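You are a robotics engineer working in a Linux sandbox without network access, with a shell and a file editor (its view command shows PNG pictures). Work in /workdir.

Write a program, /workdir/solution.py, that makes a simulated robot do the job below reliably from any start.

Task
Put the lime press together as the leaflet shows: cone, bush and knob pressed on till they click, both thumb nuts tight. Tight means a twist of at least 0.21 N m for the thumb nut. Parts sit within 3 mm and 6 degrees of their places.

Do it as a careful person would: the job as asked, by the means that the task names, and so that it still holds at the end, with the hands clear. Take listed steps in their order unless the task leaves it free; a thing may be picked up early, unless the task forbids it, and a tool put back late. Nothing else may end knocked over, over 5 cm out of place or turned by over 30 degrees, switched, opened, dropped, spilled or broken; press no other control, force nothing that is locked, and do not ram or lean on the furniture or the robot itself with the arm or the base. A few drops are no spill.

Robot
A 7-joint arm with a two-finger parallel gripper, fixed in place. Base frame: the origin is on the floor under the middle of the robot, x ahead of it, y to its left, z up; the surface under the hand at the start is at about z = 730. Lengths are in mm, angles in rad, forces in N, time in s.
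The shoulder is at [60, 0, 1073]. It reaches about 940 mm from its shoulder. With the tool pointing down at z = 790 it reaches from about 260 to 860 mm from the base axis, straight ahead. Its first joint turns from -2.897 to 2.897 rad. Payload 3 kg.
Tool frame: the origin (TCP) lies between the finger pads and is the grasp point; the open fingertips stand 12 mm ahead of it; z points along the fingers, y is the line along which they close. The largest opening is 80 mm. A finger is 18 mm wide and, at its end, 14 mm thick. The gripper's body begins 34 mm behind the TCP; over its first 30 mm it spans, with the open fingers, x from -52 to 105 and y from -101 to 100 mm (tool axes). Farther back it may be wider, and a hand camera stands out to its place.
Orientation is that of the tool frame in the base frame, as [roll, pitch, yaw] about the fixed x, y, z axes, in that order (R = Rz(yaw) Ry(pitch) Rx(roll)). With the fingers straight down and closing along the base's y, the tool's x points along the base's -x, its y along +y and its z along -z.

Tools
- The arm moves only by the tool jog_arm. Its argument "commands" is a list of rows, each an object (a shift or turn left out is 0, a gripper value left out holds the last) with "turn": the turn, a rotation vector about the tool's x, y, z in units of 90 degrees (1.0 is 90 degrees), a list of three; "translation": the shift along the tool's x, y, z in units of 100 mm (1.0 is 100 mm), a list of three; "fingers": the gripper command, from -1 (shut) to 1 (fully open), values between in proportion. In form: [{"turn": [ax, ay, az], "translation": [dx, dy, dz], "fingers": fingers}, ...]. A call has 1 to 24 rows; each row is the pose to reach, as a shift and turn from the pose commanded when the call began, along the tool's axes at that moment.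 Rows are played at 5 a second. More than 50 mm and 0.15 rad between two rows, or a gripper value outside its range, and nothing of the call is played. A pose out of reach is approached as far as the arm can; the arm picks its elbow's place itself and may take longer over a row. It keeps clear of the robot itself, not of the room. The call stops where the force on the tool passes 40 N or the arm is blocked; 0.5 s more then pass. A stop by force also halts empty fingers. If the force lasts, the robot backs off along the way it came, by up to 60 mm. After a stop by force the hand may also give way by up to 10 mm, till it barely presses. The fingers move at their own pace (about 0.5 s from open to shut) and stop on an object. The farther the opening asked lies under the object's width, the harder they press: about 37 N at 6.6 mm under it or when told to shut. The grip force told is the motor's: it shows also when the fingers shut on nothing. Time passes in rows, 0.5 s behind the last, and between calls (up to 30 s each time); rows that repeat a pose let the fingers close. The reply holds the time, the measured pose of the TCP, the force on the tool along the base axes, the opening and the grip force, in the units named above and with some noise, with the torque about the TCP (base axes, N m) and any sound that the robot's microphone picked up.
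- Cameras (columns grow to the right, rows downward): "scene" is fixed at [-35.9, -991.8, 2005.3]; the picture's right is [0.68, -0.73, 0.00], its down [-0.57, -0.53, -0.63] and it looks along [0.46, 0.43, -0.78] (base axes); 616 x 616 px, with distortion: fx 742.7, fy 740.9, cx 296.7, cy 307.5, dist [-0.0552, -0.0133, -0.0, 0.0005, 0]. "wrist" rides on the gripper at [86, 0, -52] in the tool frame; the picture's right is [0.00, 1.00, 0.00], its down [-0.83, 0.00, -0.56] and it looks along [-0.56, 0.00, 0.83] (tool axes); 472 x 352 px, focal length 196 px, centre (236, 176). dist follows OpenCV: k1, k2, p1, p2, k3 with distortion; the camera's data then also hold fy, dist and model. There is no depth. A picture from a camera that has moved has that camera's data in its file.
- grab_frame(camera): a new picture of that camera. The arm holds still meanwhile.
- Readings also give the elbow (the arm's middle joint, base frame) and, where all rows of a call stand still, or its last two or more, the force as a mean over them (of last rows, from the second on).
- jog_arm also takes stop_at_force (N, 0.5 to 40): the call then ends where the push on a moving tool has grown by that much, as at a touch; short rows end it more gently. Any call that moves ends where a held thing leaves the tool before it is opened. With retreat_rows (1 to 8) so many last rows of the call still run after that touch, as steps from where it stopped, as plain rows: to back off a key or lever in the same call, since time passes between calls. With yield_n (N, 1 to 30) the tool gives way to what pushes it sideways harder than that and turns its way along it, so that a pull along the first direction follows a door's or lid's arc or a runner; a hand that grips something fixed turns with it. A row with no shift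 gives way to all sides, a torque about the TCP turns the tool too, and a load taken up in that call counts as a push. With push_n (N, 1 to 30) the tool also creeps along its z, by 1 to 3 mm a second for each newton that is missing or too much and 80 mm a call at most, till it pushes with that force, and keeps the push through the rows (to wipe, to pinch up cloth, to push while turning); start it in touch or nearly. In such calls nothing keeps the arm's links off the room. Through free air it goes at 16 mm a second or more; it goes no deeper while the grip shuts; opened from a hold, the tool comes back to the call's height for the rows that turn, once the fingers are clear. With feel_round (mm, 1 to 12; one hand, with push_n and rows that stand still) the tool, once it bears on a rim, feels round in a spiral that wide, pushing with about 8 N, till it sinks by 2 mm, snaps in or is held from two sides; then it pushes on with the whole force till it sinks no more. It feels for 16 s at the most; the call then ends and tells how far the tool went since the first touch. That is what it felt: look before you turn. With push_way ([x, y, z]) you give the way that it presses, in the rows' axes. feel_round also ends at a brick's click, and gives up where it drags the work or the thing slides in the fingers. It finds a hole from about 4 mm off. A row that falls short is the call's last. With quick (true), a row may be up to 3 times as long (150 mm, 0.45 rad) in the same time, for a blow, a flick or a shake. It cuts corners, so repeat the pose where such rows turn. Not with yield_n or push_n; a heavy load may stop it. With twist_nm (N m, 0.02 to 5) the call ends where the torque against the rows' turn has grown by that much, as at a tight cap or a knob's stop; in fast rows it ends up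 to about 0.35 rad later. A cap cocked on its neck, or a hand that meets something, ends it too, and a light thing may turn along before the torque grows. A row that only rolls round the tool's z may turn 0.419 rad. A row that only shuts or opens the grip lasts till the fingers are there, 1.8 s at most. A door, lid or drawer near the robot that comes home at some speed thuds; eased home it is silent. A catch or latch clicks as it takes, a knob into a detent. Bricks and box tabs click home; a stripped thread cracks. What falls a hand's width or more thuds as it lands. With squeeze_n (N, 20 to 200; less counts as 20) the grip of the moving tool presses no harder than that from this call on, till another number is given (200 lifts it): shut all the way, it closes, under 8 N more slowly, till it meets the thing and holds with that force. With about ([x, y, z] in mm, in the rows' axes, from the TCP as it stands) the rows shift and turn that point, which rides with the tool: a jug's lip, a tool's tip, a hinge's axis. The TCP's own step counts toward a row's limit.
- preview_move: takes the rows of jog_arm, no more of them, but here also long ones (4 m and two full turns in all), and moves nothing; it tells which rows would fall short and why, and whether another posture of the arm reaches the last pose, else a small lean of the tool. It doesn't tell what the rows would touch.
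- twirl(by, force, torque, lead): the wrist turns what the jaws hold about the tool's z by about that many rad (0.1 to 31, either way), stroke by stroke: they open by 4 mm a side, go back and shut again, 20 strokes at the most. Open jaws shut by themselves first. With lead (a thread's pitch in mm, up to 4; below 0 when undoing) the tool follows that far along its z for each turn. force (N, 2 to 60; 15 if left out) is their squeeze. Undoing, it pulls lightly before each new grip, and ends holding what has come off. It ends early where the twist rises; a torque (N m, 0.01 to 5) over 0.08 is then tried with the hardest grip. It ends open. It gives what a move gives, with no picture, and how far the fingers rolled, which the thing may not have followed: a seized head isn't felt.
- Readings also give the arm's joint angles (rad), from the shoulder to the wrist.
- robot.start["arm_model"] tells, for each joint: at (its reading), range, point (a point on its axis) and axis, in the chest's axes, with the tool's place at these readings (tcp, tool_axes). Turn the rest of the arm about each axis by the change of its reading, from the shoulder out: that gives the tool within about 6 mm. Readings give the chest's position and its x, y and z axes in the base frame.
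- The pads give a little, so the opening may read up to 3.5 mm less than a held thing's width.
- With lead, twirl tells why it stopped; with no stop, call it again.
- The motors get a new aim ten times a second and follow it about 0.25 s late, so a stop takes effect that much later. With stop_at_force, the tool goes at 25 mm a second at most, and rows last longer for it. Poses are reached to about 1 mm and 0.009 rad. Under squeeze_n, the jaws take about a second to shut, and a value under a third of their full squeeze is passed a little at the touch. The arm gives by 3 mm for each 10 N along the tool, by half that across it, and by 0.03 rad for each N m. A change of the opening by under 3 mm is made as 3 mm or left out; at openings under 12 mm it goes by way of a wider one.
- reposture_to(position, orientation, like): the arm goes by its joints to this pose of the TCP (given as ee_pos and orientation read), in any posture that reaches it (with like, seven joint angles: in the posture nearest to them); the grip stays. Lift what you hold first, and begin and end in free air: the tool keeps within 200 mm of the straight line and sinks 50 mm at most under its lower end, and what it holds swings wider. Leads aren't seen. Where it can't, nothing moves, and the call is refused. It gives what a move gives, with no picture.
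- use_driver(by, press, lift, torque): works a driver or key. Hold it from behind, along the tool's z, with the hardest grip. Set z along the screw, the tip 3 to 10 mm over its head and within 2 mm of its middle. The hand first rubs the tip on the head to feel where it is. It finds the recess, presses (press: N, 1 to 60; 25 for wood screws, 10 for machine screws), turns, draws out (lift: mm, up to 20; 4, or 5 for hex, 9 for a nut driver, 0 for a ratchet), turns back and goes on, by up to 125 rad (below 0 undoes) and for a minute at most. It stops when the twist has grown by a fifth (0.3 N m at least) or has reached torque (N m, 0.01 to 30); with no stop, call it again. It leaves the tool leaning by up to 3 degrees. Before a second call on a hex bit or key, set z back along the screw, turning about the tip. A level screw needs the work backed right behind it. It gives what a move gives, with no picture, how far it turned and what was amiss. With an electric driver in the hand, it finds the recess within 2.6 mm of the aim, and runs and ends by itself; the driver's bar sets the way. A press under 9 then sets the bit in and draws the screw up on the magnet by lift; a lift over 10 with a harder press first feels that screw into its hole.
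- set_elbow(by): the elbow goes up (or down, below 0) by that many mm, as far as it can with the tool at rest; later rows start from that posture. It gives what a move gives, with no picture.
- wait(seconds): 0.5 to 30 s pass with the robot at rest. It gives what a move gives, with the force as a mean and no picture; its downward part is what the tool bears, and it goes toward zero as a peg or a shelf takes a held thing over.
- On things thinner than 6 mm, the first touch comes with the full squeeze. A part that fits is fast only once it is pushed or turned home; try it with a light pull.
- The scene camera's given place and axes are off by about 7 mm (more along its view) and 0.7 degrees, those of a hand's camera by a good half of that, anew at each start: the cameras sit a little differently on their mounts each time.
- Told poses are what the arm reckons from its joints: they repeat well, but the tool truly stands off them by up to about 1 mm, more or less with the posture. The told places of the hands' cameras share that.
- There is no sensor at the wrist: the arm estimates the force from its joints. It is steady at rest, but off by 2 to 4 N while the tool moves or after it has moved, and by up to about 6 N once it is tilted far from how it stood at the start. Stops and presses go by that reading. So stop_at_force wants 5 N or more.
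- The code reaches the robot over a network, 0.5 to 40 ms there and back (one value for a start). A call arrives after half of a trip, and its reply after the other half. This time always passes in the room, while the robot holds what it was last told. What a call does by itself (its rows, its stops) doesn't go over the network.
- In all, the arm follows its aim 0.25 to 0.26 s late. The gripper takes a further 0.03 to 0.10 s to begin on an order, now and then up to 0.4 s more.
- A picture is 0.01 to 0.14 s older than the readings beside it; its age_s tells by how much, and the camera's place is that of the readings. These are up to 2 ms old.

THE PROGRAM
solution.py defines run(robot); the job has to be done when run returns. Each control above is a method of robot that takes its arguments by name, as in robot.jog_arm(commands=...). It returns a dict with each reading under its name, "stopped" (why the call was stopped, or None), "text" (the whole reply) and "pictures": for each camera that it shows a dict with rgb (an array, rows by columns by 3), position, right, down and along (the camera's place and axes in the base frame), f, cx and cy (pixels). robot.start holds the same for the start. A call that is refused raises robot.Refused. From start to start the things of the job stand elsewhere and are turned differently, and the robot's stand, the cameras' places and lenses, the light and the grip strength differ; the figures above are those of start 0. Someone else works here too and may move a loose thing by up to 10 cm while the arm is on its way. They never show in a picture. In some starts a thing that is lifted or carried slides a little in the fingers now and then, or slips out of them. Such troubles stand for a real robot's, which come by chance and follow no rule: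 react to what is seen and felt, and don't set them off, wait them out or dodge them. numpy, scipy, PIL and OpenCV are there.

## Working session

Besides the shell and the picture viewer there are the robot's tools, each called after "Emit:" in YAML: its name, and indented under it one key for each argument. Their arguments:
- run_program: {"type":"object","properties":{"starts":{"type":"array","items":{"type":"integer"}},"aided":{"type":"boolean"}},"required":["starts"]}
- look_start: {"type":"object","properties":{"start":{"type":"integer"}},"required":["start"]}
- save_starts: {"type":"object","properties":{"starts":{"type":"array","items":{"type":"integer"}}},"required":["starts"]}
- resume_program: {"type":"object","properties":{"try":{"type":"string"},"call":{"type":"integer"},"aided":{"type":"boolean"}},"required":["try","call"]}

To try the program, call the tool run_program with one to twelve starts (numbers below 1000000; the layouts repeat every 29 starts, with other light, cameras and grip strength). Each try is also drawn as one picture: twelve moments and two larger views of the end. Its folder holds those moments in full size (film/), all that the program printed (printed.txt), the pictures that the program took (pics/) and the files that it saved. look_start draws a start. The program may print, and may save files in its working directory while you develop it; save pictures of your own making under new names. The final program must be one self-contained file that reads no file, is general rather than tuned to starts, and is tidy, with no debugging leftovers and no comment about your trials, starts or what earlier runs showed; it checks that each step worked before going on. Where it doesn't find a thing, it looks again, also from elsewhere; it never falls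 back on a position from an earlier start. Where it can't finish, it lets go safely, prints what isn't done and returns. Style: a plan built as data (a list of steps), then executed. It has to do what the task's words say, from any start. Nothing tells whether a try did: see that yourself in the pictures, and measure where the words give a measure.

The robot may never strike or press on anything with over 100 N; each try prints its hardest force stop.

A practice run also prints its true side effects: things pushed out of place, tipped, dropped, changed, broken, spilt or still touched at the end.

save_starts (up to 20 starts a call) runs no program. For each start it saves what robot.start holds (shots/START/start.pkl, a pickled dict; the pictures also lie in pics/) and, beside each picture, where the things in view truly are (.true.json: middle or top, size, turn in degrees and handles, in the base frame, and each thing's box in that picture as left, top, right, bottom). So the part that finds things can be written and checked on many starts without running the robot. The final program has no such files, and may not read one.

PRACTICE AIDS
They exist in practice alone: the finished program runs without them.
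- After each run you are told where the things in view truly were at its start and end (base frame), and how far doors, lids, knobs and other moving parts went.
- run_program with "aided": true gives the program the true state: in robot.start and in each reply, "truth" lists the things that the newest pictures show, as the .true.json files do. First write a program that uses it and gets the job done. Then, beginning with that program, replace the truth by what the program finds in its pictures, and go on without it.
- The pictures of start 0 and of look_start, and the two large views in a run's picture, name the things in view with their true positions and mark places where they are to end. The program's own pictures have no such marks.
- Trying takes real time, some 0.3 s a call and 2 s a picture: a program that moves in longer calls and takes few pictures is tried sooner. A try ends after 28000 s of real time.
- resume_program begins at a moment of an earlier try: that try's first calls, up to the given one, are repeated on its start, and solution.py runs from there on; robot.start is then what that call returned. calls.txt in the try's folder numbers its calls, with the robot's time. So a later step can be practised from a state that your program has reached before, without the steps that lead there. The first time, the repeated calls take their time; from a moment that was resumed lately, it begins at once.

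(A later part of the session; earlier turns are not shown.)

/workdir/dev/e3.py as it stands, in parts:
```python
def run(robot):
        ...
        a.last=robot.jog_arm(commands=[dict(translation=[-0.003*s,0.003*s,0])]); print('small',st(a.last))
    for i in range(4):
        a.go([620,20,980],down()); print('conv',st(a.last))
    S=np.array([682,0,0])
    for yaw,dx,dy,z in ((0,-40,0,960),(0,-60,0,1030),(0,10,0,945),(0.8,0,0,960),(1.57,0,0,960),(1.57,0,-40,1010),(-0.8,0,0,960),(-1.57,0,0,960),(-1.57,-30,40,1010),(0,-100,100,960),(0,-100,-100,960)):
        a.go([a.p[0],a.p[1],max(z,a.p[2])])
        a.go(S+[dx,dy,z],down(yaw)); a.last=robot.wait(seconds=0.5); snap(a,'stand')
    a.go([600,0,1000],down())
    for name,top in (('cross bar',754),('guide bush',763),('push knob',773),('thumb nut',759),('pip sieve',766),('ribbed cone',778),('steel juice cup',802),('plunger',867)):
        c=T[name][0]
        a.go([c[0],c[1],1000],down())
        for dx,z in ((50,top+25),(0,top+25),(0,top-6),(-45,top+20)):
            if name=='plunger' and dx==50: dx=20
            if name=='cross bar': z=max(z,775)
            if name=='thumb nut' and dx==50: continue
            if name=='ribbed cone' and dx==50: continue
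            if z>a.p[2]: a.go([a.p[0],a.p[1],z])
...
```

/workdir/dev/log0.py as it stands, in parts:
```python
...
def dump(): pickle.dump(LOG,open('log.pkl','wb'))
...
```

View /workdir/v/a.png

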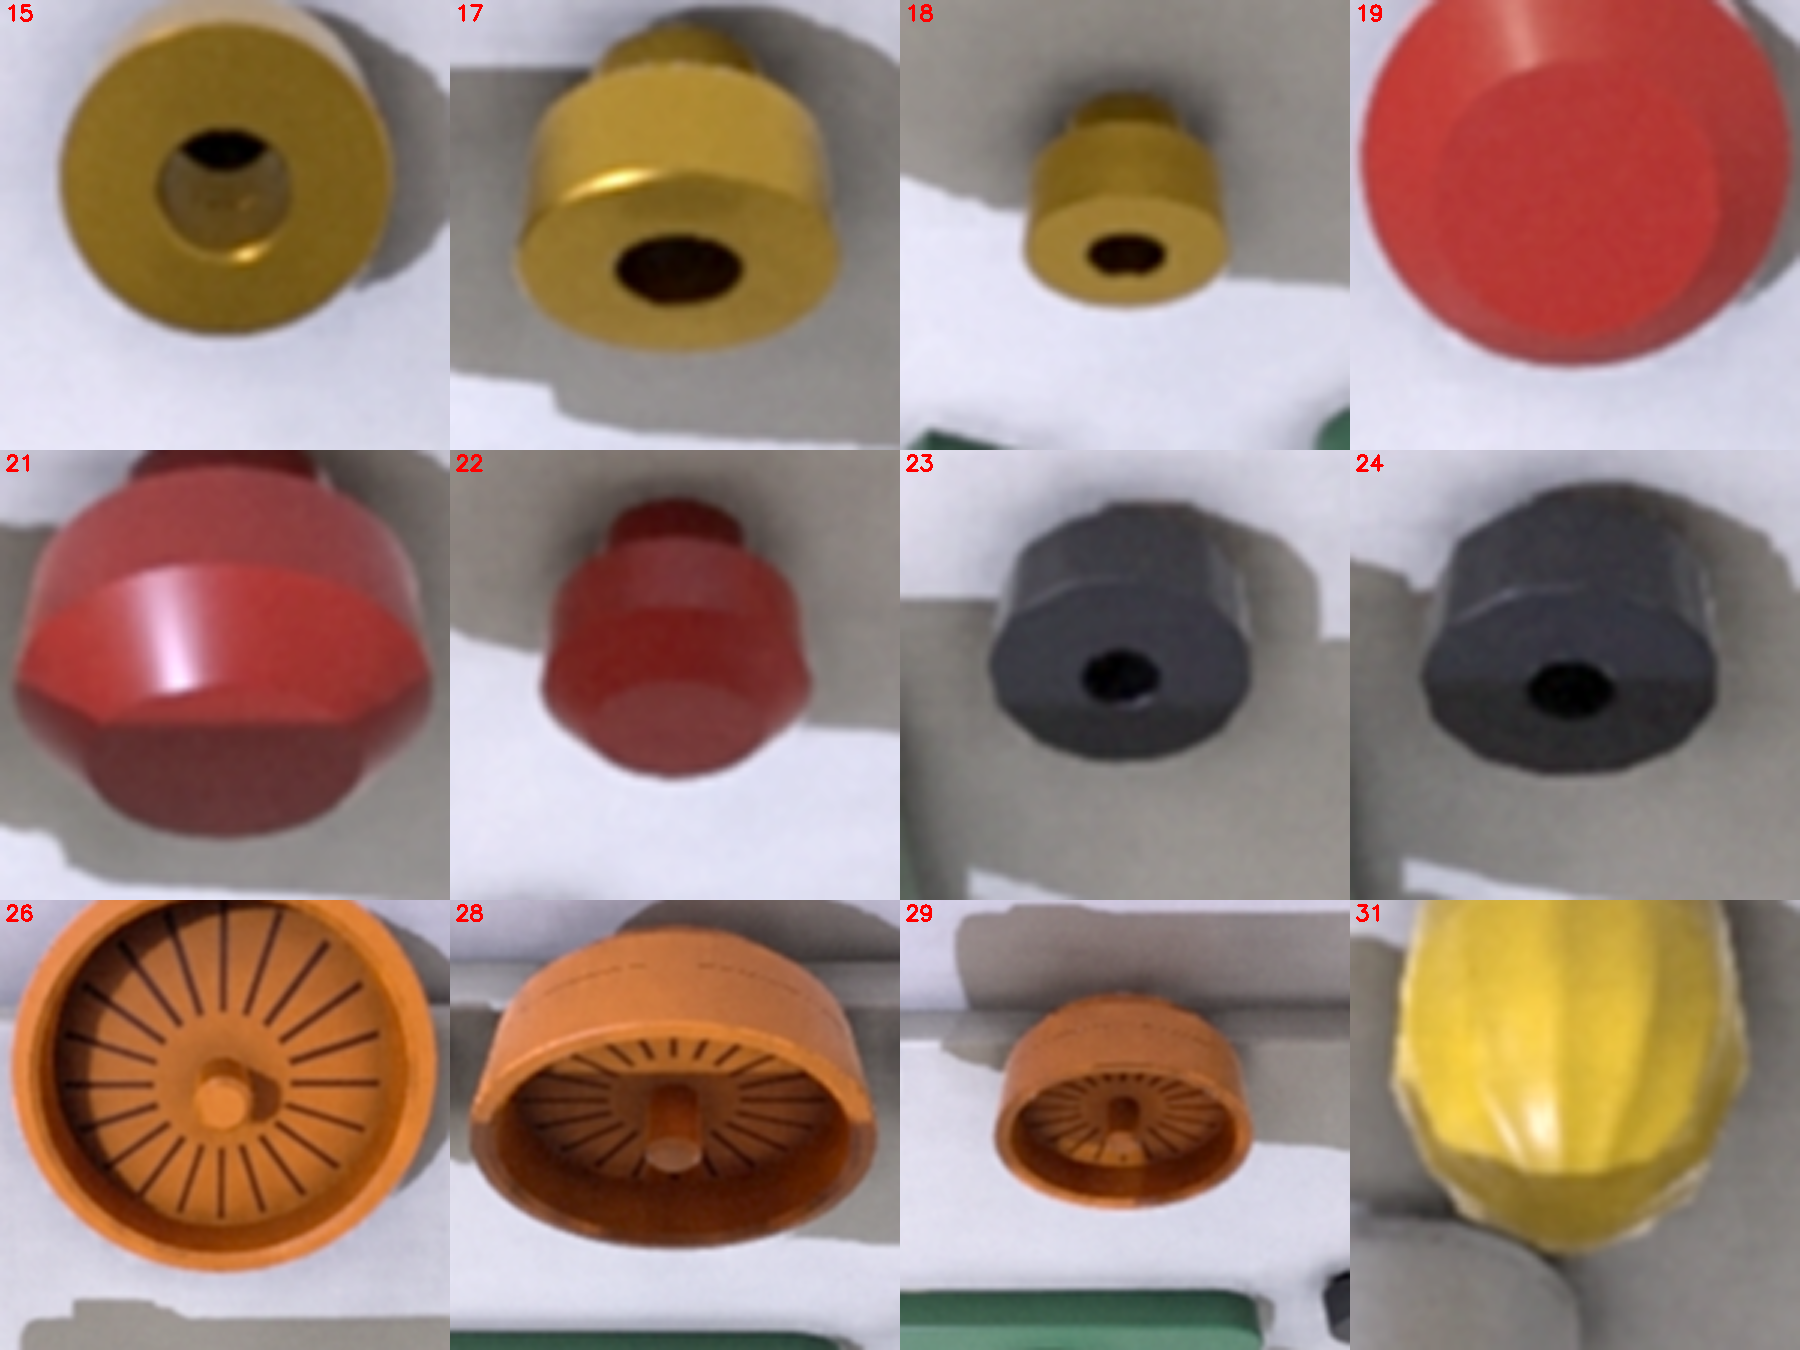

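```bash
cd /workdir
cat > dev/fit0.py <<'E'
import numpy as np, cv2, pickle
from scipy.spatial.transform import Rotation as Rot
from scipy.optimize import least_squares
def rv(w): return Rot.from_rotvec(w).as_matrix()
def ring(r,z,x=0,y=0,n=48):
    a=np.arange(n)*2*np.pi/n; return np.c_[x+r*np.cos(a),y+r*np.sin(a),np.full(n,float(z))]
def lathe(*prof,x=0,y=0): return np.vstack([ring(r,z,x,y) for r,z in prof])
def box(x,y,z): return np.array([[a,b,c] for a in x for b in y for c in z],float)
def slab(hx,hy,r,z):
    a=np.linspace(0,np.pi/2,9); out=[]
    for k,(sx,sy) in enumerate(((1,1),(-1,1),(-1,-1),(1,-1))):
        b=a+k*np.pi/2; out.append(np.c_[sx*(hx-r)+r*np.cos(b),sy*(hy-r)+r*np.sin(b),np.full(9,float(z))])
    return np.vstack(out)
class Shape:
    def __init__(s,pieces,holes=()):
        # pieces: (points, channel)
        s.all=list(pieces)+list(holes); s.np=len(pieces)
        s.points=np.vstack([p[0] for p in s.all]); e=np.cumsum([0]+[len(p[0]) for p in s.all])
        s.idx=[np.arange(e[i],e[i+1]) for i in range(len(s.all))]
M0=(np.array([[0,1,0],[-0.8270,0,-0.5622],[-0.5622,0,0.8270]]),np.array([86.8,0,-51.5]))
def channels(rgb):
    im=rgb.astype(np.float32); lum=im.mean(2); m=lum>np.percentile(lum,50)
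    w=np.median(im[m]/lum[m][:,None],axis=0); im=im/w/np.percentile(lum,85)
    r,g,b=im[...,0],im[...,1],im[...,2]; l=im.mean(2)
    return dict(green=(g-r)*2.5,gold=(r+g)/2-b,orange=r-b,red=(r-g),dark=-l,steel=l,grey=-(g-r)*2.5,rgb=im)
class View:
    def __init__(s,e,usecam=False):
        c=e['pic']; s.rgb=c['rgb']; s.ch=channels(s.rgb); s.f=c['f']; s.c=np.array([c['cx'],c['cy']]); s.gap=e['gap']
        s.R,s.p=e['R'],e['p']
        if usecam:
            A=np.array([c['right'],c['down'],c['along']]); s.R=Rot.from_matrix(A.T@M0[0]).as_matrix(); s.p=c['position']-s.R@M0[1]
    def project(s,P,M):
        q=((P-s.p)@s.R-M[1])@M[0].T
        return q[:,:2]/np.maximum(q[:,2:],1)*s.f+s.c
def handmask(v,M):
    m=np.zeros(v.rgb.shape[:2],np.uint8); g=v.gap/2
    for sg in (1,-1):
        for P in (box((-10,10),(sg*(g-1),sg*(g+15)),(-10,13)),np.vstack([box((-10,10),(sg*(g+6),sg*(g+16)),(0,)),box((-11,11),(sg*g,sg*(g+28)),(-40,))])):
            cv2.fillConvexPoly(m,cv2.convexHull(v.project(P@v.R.T+v.p,M).round().astype(np.int32)),1)
    cv2.fillConvexPoly(m,cv2.convexHull(v.project(box((-20,20),(-100,100),(-34,-50))@v.R.T+v.p,M).round().astype(np.int32)),1)
    return m
def outline(sh,R,t,v,M,block=None,gap=2.0):
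    W=sh.points@R.T+t; uv=v.project(W,M); H,Wd=v.rgb.shape[:2]; eye=v.p+v.R@M[1]
    hulls=[i[cv2.convexHull(uv[i].astype(np.float32),returnPoints=False)[:,0]] for i in sh.idx]
    mask=np.zeros((H,Wd),np.uint8)
    for h in hulls[:sh.np]: cv2.fillConvexPoly(mask,(uv[h]*16).round().astype(np.int32),1,shift=4)
    out=[]
    for k,h in enumerate(hulls):
        if k>=sh.np and (eye-W[h[0]])@(R@sh.all[k][2])<=0: continue
        a,b=h,np.roll(h,-1); d=uv[b]-uv[a]; l=np.linalg.norm(d,axis=1); cum=np.r_[0,np.cumsum(l)]
        s=np.arange(gap/2,cum[-1],gap); j=np.searchsorted(cum,s,side='right')-1; f=(s-cum[j])/l[j]
        x=uv[a[j]]+d[j]*f[:,None]; n=np.c_[d[j,1],-d[j,0]]/l[j][:,None]
        ok=(x>4).all(1)&(x<[Wd-5,H-5]).all(1); o=np.clip((x+2.5*n).round().astype(int),0,[Wd-1,H-1]); xi=np.clip(x.round().astype(int),0,[Wd-1,H-1])
        if k<sh.np:
            other=np.zeros((H,Wd),np.uint8)
            for kk,hh in enumerate(hulls[:sh.np]):
                if kk!=k: cv2.fillConvexPoly(other,(uv[hh]*16).round().astype(np.int32),1,shift=4)
            ok&=other[o[:,1],o[:,0]]==0
        if block is not None: ok&=(block[o[:,1],o[:,0]]==0)&(block[xi[:,1],xi[:,0]]==0)
        if ok.any(): out.append((a[j][ok],b[j][ok],f[ok],x[ok],n[ok],sh.all[k][1]))
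    return out
def search(v,x,n,ch,L):
    t=np.arange(-L-1,L+1.01,0.5); P=(x[:,None]+t[None,:,None]*n[:,None]).astype(np.float32)
    s=cv2.remap(v.ch[ch],P[...,0],P[...,1],cv2.INTER_CUBIC,borderMode=cv2.BORDER_REPLICATE)
    g=s[:,:-2]-s[:,2:]; t=t[1:-1]
    if ch=='steel': g=np.abs(g)
    k=np.argmax((g*np.exp(-0.5*(t/L)**2))[:,1:-1],1)+1; i=np.arange(len(k))
    a,b,c=g[i,k-1],g[i,k],g[i,k+1]; den=a-2*b+c
    off=np.clip(np.where(den<-1e-6,0.5*(a-c)/np.minimum(den,-1e-6),0),-1,1)
    return t[k]+0.5*off,b
def mount(p): return (rv(p[:3])@M0[0],M0[1]+p[3:6])
def joint(build,p0,views,Ls=(10,6,4,3,2,2),prior=None,blocks=True):
    # build(p) -> mount, list of (view index, shape, R, t)
    p=np.array(p0,float)
    for L in Ls:
        M,items=build(p); obs=[]
        for it,(vi,sh,R,t) in enumerate(items):
            v=views[vi]
            for a,b,f,x,n,ch in outline(sh,R,t,v,M,handmask(v,M) if blocks and not getattr(sh,'hand',0) else None):
                d,s=search(v,x,n,ch,L); w=np.clip((s-0.02)/0.08,0,1)
                obs.append((it,a,b,f,x+d[:,None]*n,n,w))
        def res(p):
            M,items=build(p); out=[]; cache={}
            for it,a,b,f,x,n,w in obs:
                vi,sh,R,t=items[it]
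                if it not in cache: cache[it]=views[vi].project(sh.points@R.T+t,M)
                uv=cache[it]
                out.append(w*((uv[a]*(1-f[:,None])+uv[b]*f[:,None]-x)*n).sum(1))
            if prior: out.append(prior(p))
            return np.concatenate(out)
        r=least_squares(res,p,loss='cauchy',f_scale=max(0.3,L/5),max_nfev=8,x_scale='jac'); p=r.x
    return p,r.fun,obs
def draw(v,items,M,scale=3,crop=None):
    im=np.clip(v.ch['rgb'][:,:,::-1]*220,0,255).astype(np.uint8); im=cv2.resize(im,None,fx=scale,fy=scale,interpolation=cv2.INTER_CUBIC)
    for sh,R,t in items:
        for a,b,f,x,n,ch in outline(sh,R,t,v,M,None if getattr(sh,'hand',0) else handmask(v,M)):
            for q in ((x+0.5)*scale-0.5): cv2.circle(im,tuple(q.round().astype(int)),1,(255,0,255),-1)
    return im
E
cat > /tmp/m.py <<'E'
exec(open('/workdir/dev/fit0.py').read())
np.set_printoptions(precision=3,suppress=True,linewidth=150)
L=pickle.load(open('runs/006_start13/log.pkl','rb'))
def stand(h,r,ch,py,pr,zs,sr,hx=55,hy=85):
    P=[(np.vstack([slab(hx,hy,r,0),slab(hx,hy,r,h-ch),slab(hx-ch,hy-ch,r-ch,h)]),'green')]
    for s in (1,-1): P+= [(lathe((pr,h),(pr,zs),y=s*py),'steel'),(lathe((sr,zs),(sr,175),y=s*py),'steel')]
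    return Shape(P)
for usecam in (False,True):
    V=[View(e,usecam) for e in L[:11]]
    def build(p):
        sh=stand(*p[10:17]); return mount(p),[(i,sh,rv([0,0,p[9]]),p[6:9]) for i in range(11)]
    p,r,obs=joint(build,[0,0,0,0,0,0,682,0,742,0,15,18,2,65,7,150,4],V)
    print(p,np.median(np.abs(r[r!=0])),np.sqrt(np.mean(np.minimum(r[r!=0]**2,1))))
M,items=build(p)
cv2.imwrite('v/a.png',np.vstack([np.hstack([draw(V[i],[items[i][1:]],M,2) for i in r]) for r in ((2,3),(6,10))]))
pickle.dump(p,open('/tmp/p13.pkl','wb'))
E
time python3 /tmp/m.py
```

```text
[  0.008  -0.006  -0.003  -5.777  -0.188 -21.798 681.779  -0.237 771.977  -0.001  22.997  20.725  22.903  68.228   6.793 140.122   3.837] 0.276792386035296 0.4304852964467728
[    0.003    -0.006    -0.005    -5.866    -0.054    21.39    681.242    -0.209  7914.113    -0.004 -6959.019    19.459   226.593    68.182
     6.775   141.581     3.664] 0.05767514339515302 0.2403012083254384
real	0m3.196s
user	0m4.627s
sys	0m0.304s
```

View /workdir/v/a.png

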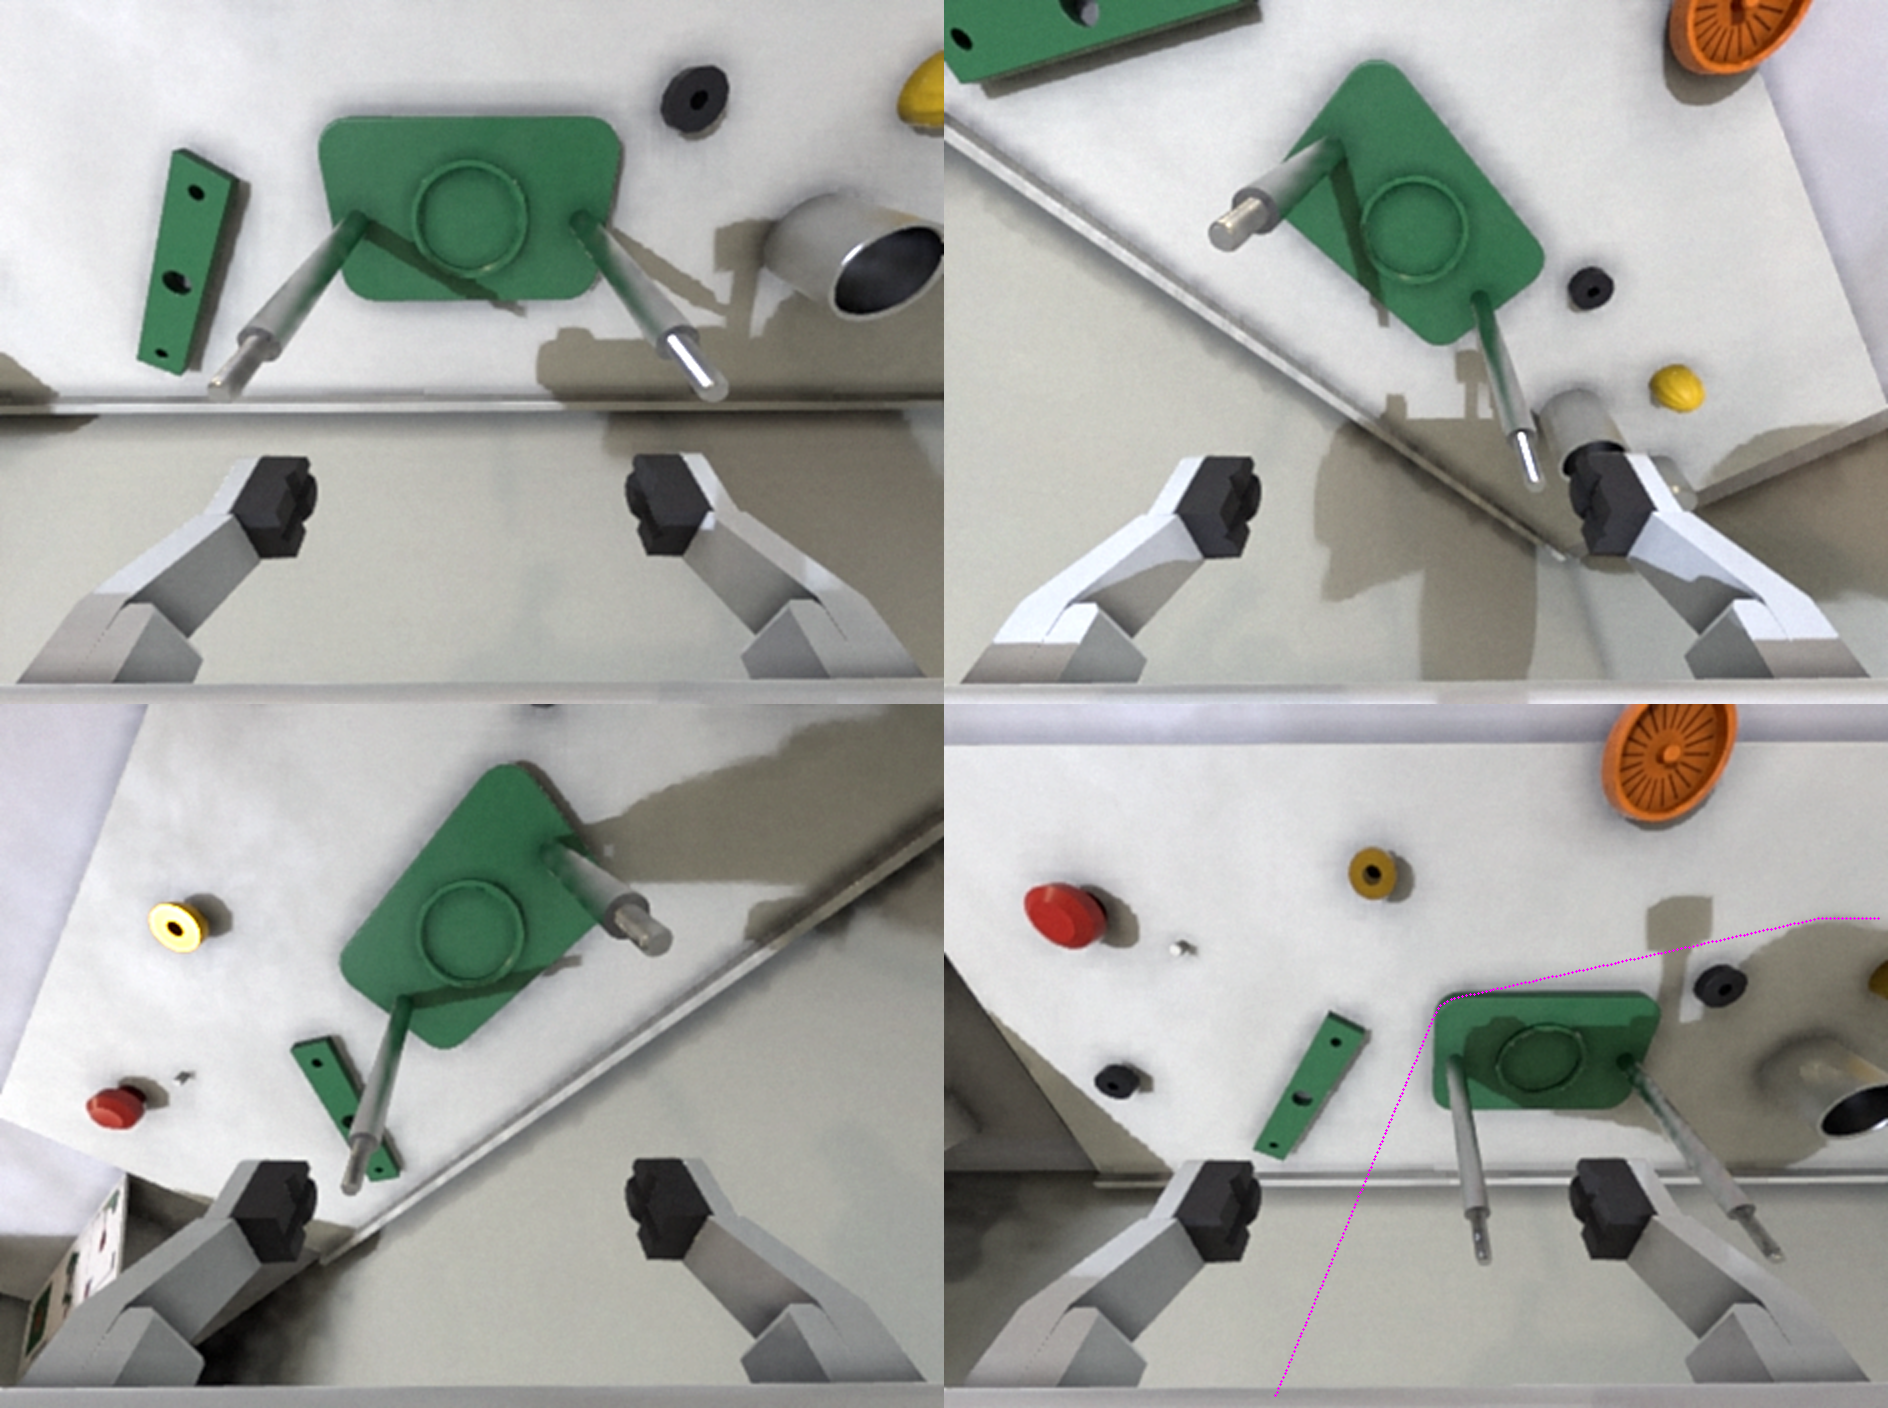

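```bash
cd /workdir; cat > /tmp/m.py <<'E'
exec(open('/workdir/dev/fit0.py').read())
np.set_printoptions(precision=3,suppress=True,linewidth=150)
L=pickle.load(open('runs/006_start13/log.pkl','rb'))
def stand(h,r,ch,py,pr,zs,sr,hx=55,hy=85,top=175):
    P=[(np.vstack([slab(hx,hy,r,0),slab(hx,hy,r,h-ch),slab(hx-ch,hy-ch,r-ch,h)]),'green')]
    for s in (1,-1): P+= [(lathe((pr,h),(pr,zs),y=s*py),'steel'),(lathe((sr,zs),(sr,top),y=s*py),'steel')]
    return Shape(P)
for usecam in (False,True):
    V=[View(e,usecam) for e in L[:11]]
    def build(p):
        sh=stand(*p[10:]); return mount(p),[(i,sh,rv([0,0,p[9]]),p[6:9]) for i in range(11)]
    p0=np.array([0,0,0,-5,0,0,682,0,742,0,15,18,2,68,7,148,4,55,85,175.])
    sg=np.array([.1,.1,.1,10,10,10,10,10,.01,.1,3,5,1,3,2,5,2,.1,.1,1])
    p,r,obs=joint(build,p0,V,prior=lambda p:(p-p0)/sg,Ls=(10,6,4,3,2,2,2))
    print(p,np.median(np.abs(r[r!=0])),np.sqrt(np.mean(np.minimum(r[r!=0]**2,1))))
M,items=build(p)
cv2.imwrite('v/a.png',np.vstack([np.hstack([draw(V[i],[items[i][1:]],M,3)[60:760,330:1230] for i in r]) for r in ((2,3),(6,10))]))
pickle.dump(p,open('/tmp/p13.pkl','wb'))
E
time python3 /tmp/m.py
```

```text
[  0.011  -0.006  -0.004  -5.706  -0.2     8.812 681.78   -0.22  742.     -0.001   4.74   20.048   2.007  68.002   6.774 140.189   3.733  54.173
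  84.139 164.12 ] 0.23814493092752895 0.4117023286838406
[  0.012  -0.005  -0.004  -5.173   0.07    8.786 681.334   0.065 742.     -0.002   4.421  20.128   1.992  68.106   6.773 140.124   3.786  54.276
  84.257 163.962] 0.24096508904235356 0.41823077187252516
real	0m2.702s
user	0m4.876s
sys	0m0.152s
```

View /workdir/v/a.png

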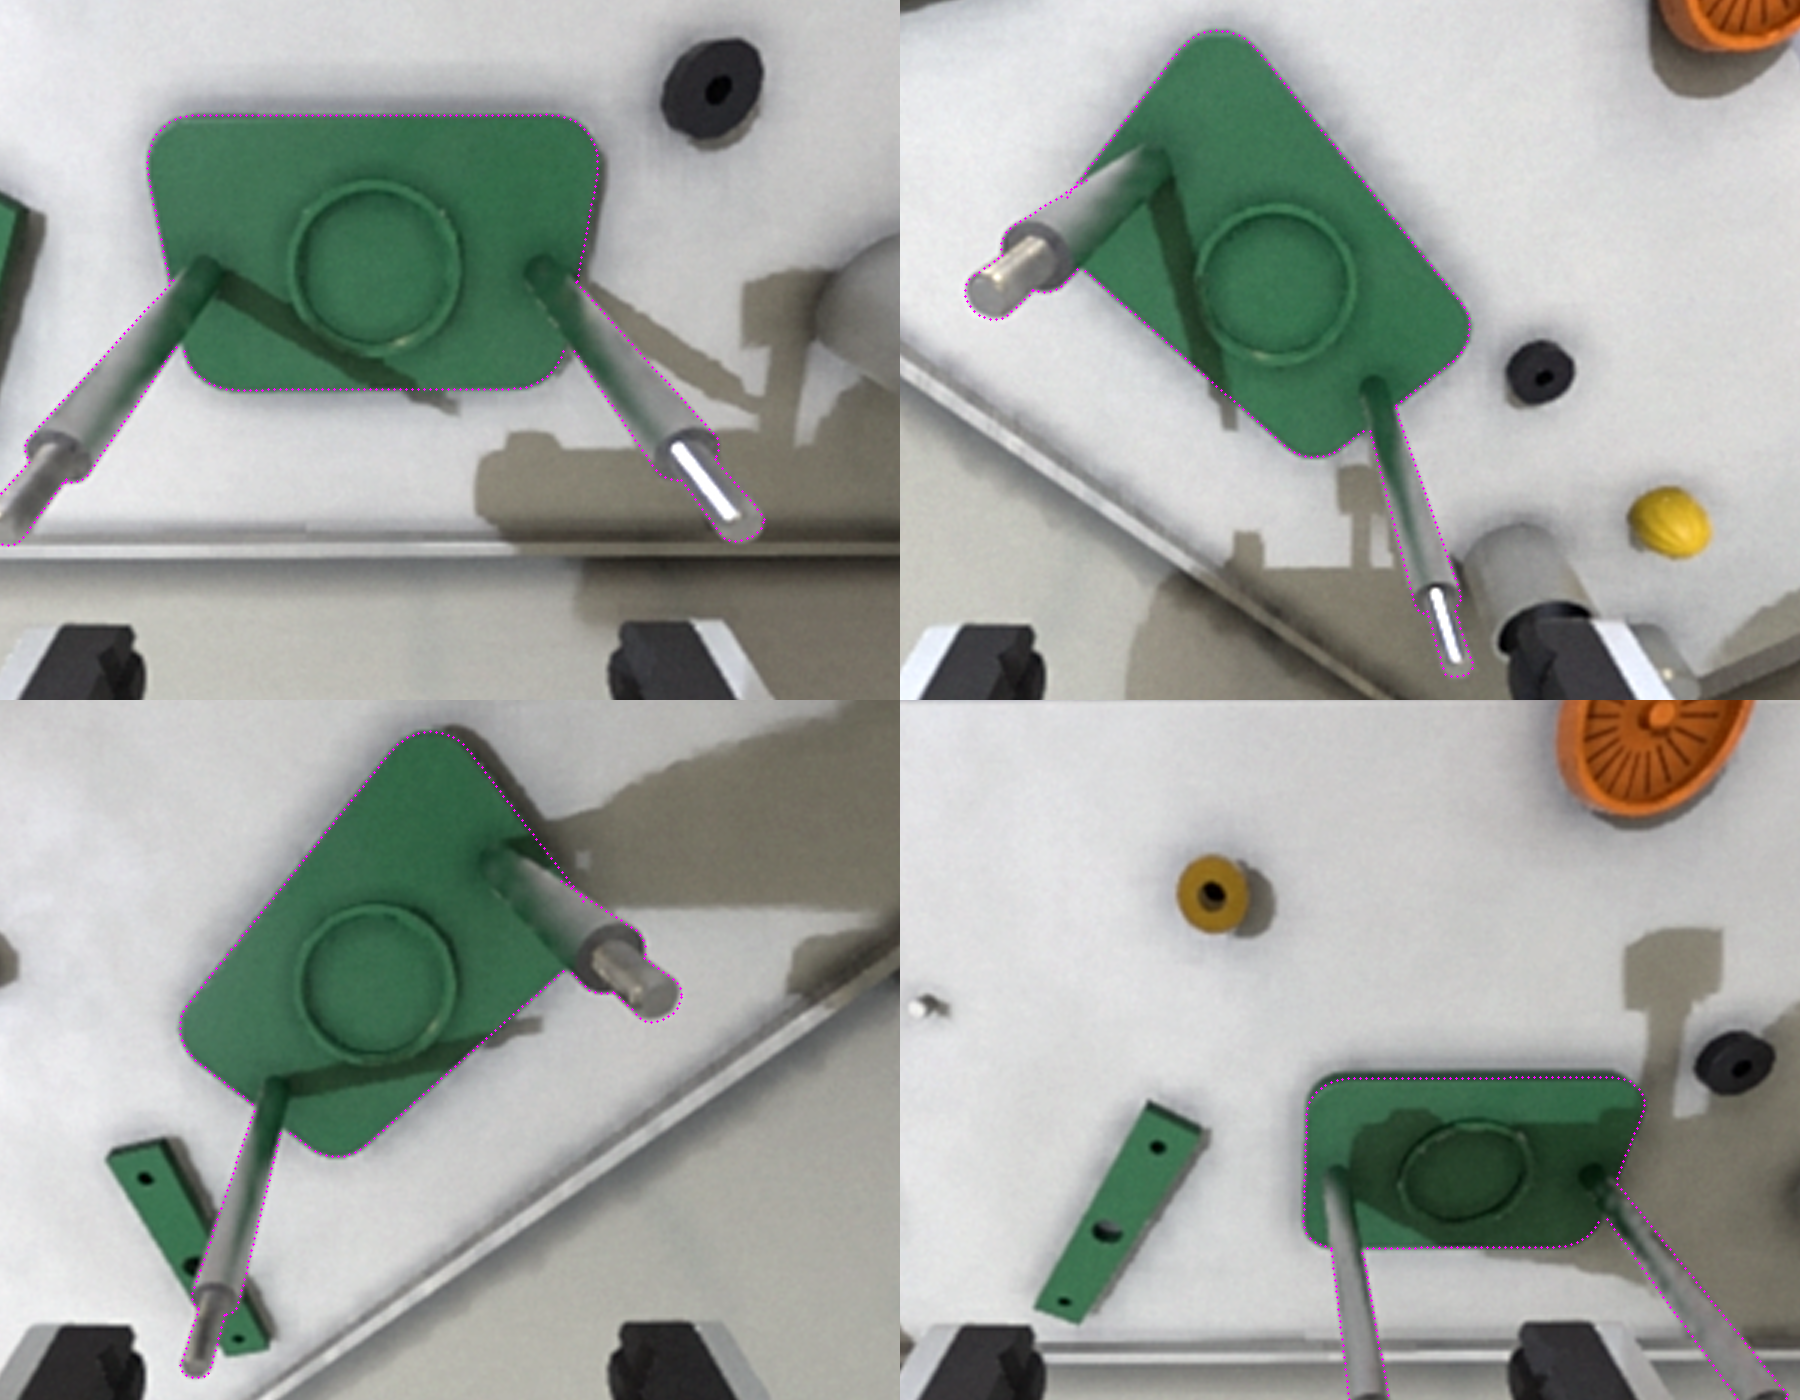

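```bash
cd /workdir; python3 - <<'E'
s=open('dev/fit0.py').read()
a=s.index('def channels'); b=s.index('class View')
s=s[:a]+'''def ramp(x,a,b): return np.clip((x-a)/(b-a),0,1)
def channels(rgb):
    im=rgb.astype(np.float32); lum=im.mean(2); m=lum>np.percentile(lum,50)
    w=np.median(im[m]/lum[m][:,None],axis=0); im=(im/w/np.percentile(lum,85)).astype(np.float32)
    r,g,b=im[...,0],im[...,1],im[...,2]; l=im.mean(2); mx=im.max(2)+0.05
    sat=ramp((r-b)/mx,0.25,0.5)
    return dict(green=ramp((g-r)/mx,0.05,0.3),gold=sat,orange=sat,red=ramp((r-g)/mx,0.1,0.4),dark=ramp(l,0.5,0.25),steel=None,rgb=im)
'''+s[b:]
a=s.index('def search'); b=s.index('def mount')
s=s[:a]+'''def search(v,x,n,ch,L):
    t=np.arange(-L-2,L+2.01,0.5); P=(x[:,None]+t[None,:,None]*n[:,None]).astype(np.float32)
    rm=lambda im,k: cv2.remap(im,P[...,0],P[...,1],k,borderMode=cv2.BORDER_REPLICATE)
    s=rm(v.ch['rgb'],cv2.INTER_CUBIC)
    g=np.sqrt(((s[:,:-2]-s[:,2:])**2).mean(2))
    a,b,c=g[:,2:-4],g[:,3:-3],g[:,4:-2]; t=t[4:-4]
    q=ramp(b,0.01,0.08)*(b>=a)*(b>=c)
    hole=ch.startswith('-')
    if ch=='hole': l=s.mean(2); q=q*ramp(l[:,7:-1]-l[:,1:-7],0,0.08)
    elif v.ch[ch] is not None:
        m=rm(v.ch[ch],cv2.INTER_LINEAR); q=q*ramp(m[:,1:-7]-m[:,7:-1],0,0.6)
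    k=np.argmax(q*b**0.3*np.exp(-0.5*(t/L)**2),1); i=np.arange(len(k))
    a,b,c=a[i,k],b[i,k],c[i,k]
    off=np.clip(0.5*(a-c)/np.minimum(a-2*b+c,-1e-6),-.5,.5)
    return t[k]+0.5*off,q[i,k]
'''+s[b:]
s=s.replace("w=np.clip((s-0.02)/0.08,0,1)","w=s")
open('dev/fit0.py','w').write(s)
E
python3 /tmp/m.py
```

```text
[  0.009  -0.005  -0.004  -5.878  -0.027   0.565 681.838  -0.139 742.     -0.002  12.778  20.298   2.043  68.058   6.79  148.139   3.725  54.61
  84.604 172.215] 0.18551432341434537 0.36966790572020825
[  0.01   -0.005  -0.004  -5.386   0.262   0.614 681.42    0.165 742.     -0.002  12.434  20.462   2.055  68.125   6.792 148.055   3.796  54.715
  84.788 171.819] 0.16395765796470985 0.3683642485747468
```

```bash
cd /workdir; sed -i "s/out.append(w\*((uv\[a\]\*(1-f\[:,None\])+uv\[b\]\*f\[:,None\]-x)\*n).sum(1))/out.append(w*(((uv[a]*(1-f[:,None])+uv[b]*f[:,None]-x)*n).sum(1)-bias*BIAS(p)))/; s/obs.append((it,a,b,f,x+d\[:,None\]\*n,n,w))/obs.append((it,a,b,f,x+d[:,None]*n,n,w,1))/; s/for it,a,b,f,x,n,w in obs/for it,a,b,f,x,n,w,bias in obs/" dev/fit0.py; cat > /tmp/m.py <<'E'
exec(open('/workdir/dev/fit0.py').read())
np.set_printoptions(precision=3,suppress=True,linewidth=150)
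L=pickle.load(open('runs/006_start13/log.pkl','rb'))
UP=np.array([0,0,1.])
PR=dict(rx=(0.01,.1),ry=(-.005,.1),rz=(-.004,.1),mx=(-5.4,10),my=(0,10),mz=(-1,10),sx=(682,3),sy=(0,3),syaw=(0,.1),bias=(0,1),cx=(0,2),cy=(0,2),ff=(0,.01),
 h=(15,3),r=(20,3),ch=(2,1),z0=(1,2),py=(68,2),pr=(7,1),zs=(150,3),sr=(4,1),
 bx=(723,2),by=(-197,2),byaw=(-0.56,.05),hr=(4.6,1),hy=(68,2),cr=(8.5,1),
 ux=(544,2),uy=(-124,2),uz=(10,2),ur=(8,1),ub=(5.5,1),
 kx=(567,2),ky=(-315,2),k0=(10,2),kz0=(12,3),kz1=(23,3),k1=(12,2),
 nx=(620,2),ny=(119,2),nr=(14.8,1),nb=(4,1),
 vx=(488,2),vy=(30,2),vr=(24,2),vz=(6,2),
 ox=(615,2),oy=(254,2),o0=(17.5,2),o1=(17.5,2),o2=(16.5,2),o3=(13,2),o4=(8,2),o5=(2,2),
 cpx=(698,2),cpy=(226,2),cb=(25,2),
 px=(682,2),pyy=(360,2),pR=(24.5,1),pz=(45,5),prr=(5,1))
N=list(PR); p0=np.array([PR[k][0] for k in N],float); sg=np.array([PR[k][1] for k in N])
class O: pass
def un(p):
    o=O(); o.__dict__.update(zip(N,p)); return o
BIAS=lambda p:p[N.index('bias')]
for usecam in (False,True):
    V=[View(e,usecam) for e in L]
    def build(p):
        o=un(p); I=np.eye(3)
        for v in V: v.c=np.array([236+o.cx,176+o.cy]); v.f=196.3*(1+o.ff)
        P=[(np.vstack([slab(55,85,o.r,o.z0),slab(55,85,o.r,o.h-o.ch),slab(55-o.ch,85-o.ch,o.r-o.ch,o.h)]),'green')]
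        for s in (1,-1): P+= [(lathe((o.pr,o.h),(o.pr,o.zs),y=s*o.py),'steel'),(lathe((o.sr,o.zs),(o.sr,175),y=s*o.py),'steel')]
        T={'stand':(Shape(P),rv([0,0,o.syaw]),[o.sx,o.sy,742]),
         'cross bar':(Shape([(box((-85,85),(-16,16),(0,12)),'green')],[(ring(r,12,x),'hole',UP) for r,x in ((o.hr,-o.hy),(o.hr,o.hy),(o.cr,0))]),rv([0,0,o.byaw]),[o.bx,o.by,742]),
         'guide bush':(Shape([(lathe((o.ur,0),(o.ur,o.uz)),'gold'),(lathe((14,o.uz),(14,21)),'gold')],[(ring(o.ub,21),'hole',UP)]),I,[o.ux,o.uy,742]),
         'push knob':(Shape([(lathe((o.k0,0),(o.k0,o.kz0)),'red'),(lathe((19,o.kz0),(19,o.kz1),(o.k1,31)),'red')]),I,[o.kx,o.ky,742]),
         'thumb nut':(Shape([(lathe((o.nr,0),(o.nr,17)),'dark')],[(ring(o.nb,17),'hole',UP)]),I,[o.nx,o.ny,742]),
         'pip sieve':(Shape([(lathe((o.vr,0),(o.vr,o.vz)),'orange'),(lathe((29,o.vz),(29,24)),'orange')]),I,[o.vx,o.vy,742]),
         'ribbed cone':(Shape([(lathe((o.o0,0),(o.o1,8),(o.o2,16),(o.o3,24),(o.o4,31),(o.o5,36)),'gold')]),I,[o.ox,o.oy,742]),
         'steel juice cup':(Shape([(lathe((29,0),(29,60)),'steel')],[(ring(o.cb,60),'hole',UP)]),I,[o.cpx,o.cpy,742]),
         'plunger':(Shape([(lathe((o.pR,0),(o.pR,o.pz)),'steel'),(lathe((o.prr,o.pz),(o.prr,125)),'steel')]),I,[o.px,o.pyy,742])}
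        return mount(p),[(i,*T[e['tag']]) for i,e in enumerate(L)]
    p,r,obs=joint(build,p0,V,prior=lambda p:(p-p0)/sg,Ls=(6,4,3,2,2,2))
    print({k:round(float(x),3) for k,x in zip(N,p)},np.median(np.abs(r[r!=0])),np.sqrt(np.mean(np.minimum(r[r!=0]**2,1))))
M,items=build(p); ims=[]
for i in (12,17,21,24,28,31,32,35,36,38,39,40):
    im=draw(V[i],[items[i][1:]],M,3); u,v=V[i].project(np.array([items[i][3]])+[0,0,items[i][1].points[:,2].max()/2],M)[0]*3
    ims.append(cv2.getRectSubPix(im,(460,460),(u,v)))
cv2.imwrite('v/a.png',np.vstack([np.hstack(ims[i:i+4]) for i in range(0,12,4)]))
pickle.dump(p,open('/tmp/p13.pkl','wb'))
E
time python3 /tmp/m.py
```

```text
{'rx': 0.006, 'ry': -0.004, 'rz': -0.004, 'mx': -6.145, 'my': -0.068, 'mz': -1.814, 'sx': 681.845, 'sy': -0.164, 'syaw': -0.001, 'bias': 0.339, 'cx': -0.314, 'cy': -0.313, 'ff': 0.001, 'h': 15.072, 'r': 20.634, 'ch': 1.951, 'z0': 1.664, 'py': 67.923, 'pr': 7.095, 'zs': 150.356, 'sr': 3.954, 'bx': 723.028, 'by': -197.425, 'byaw': -0.562, 'hr': 4.874, 'hy': 68.011, 'cr': 9.305, 'ux': 543.912, 'uy': -124.224, 'uz': 10.151, 'ur': 8.064, 'ub': 5.662, 'kx': 567.173, 'ky': -315.155, 'k0': 19.085, 'kz0': 24.845, 'kz1': 25.011, 'k1': 12.253, 'nx': 620.374, 'ny': 118.494, 'nr': 14.778, 'nb': 4.608, 'vx': 488.034, 'vy': 29.624, 'vr': 23.886, 'vz': 7.663, 'ox': 616.11, 'oy': 253.548, 'o0': 18.574, 'o1': 17.5, 'o2': 18.426, 'o3': 15.602, 'o4': 10.581, 'o5': 2.978, 'cpx': 698.02, 'cpy': 225.663, 'cb': 25.374, 'px': 681.805, 'pyy': 359.557, 'pR': 24.389, 'pz': 39.369, 'prr': 5.102} 0.20818100459805622 0.4017798213350793
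{'rx': 0.01, 'ry': -0.005, 'rz': -0.004, 'mx': -5.592, 'my': -0.007, 'mz': -1.607, 'sx': 681.496, 'sy': 0.094, 'syaw': -0.002, 'bias': 0.26, 'cx': -0.051, 'cy': -0.104, 'ff': -0.002, 'h': 15.225, 'r': 20.597, 'ch': 1.785, 'z0': 2.279, 'py': 68.094, 'pr': 6.995, 'zs': 150.555, 'sr': 3.764, 'bx': 722.438, 'by': -197.024, 'byaw': -0.563, 'hr': 4.751, 'hy': 68.096, 'cr': 9.087, 'ux': 543.447, 'uy': -123.642, 'uz': 10.047, 'ur': 8.226, 'ub': 5.556, 'kx': 567.082, 'ky': -314.793, 'k0': -4.299, 'kz0': 12.647, 'kz1': 24.31, 'k1': 11.985, 'nx': 620.171, 'ny': 119.058, 'nr': 14.561, 'nb': 4.551, 'vx': 487.655, 'vy': 30.17, 'vr': 24.227, 'vz': 6.78, 'ox': 614.98, 'oy': 253.904, 'o0': 18.008, 'o1': 18.06, 'o2': 18.538, 'o3': 15.391, 'o4': 10.334, 'o5': 3.353, 'cpx': 697.559, 'cpy': 226.034, 'cb': 25.363, 'px': 681.145, 'pyy': 360.01, 'pR': 24.226, 'pz': 39.319, 'prr': 4.958} 0.23550877889634575 0.4313479271907889
real	0m14.847s
user	0m22.237s
sys	0m0.428s
```

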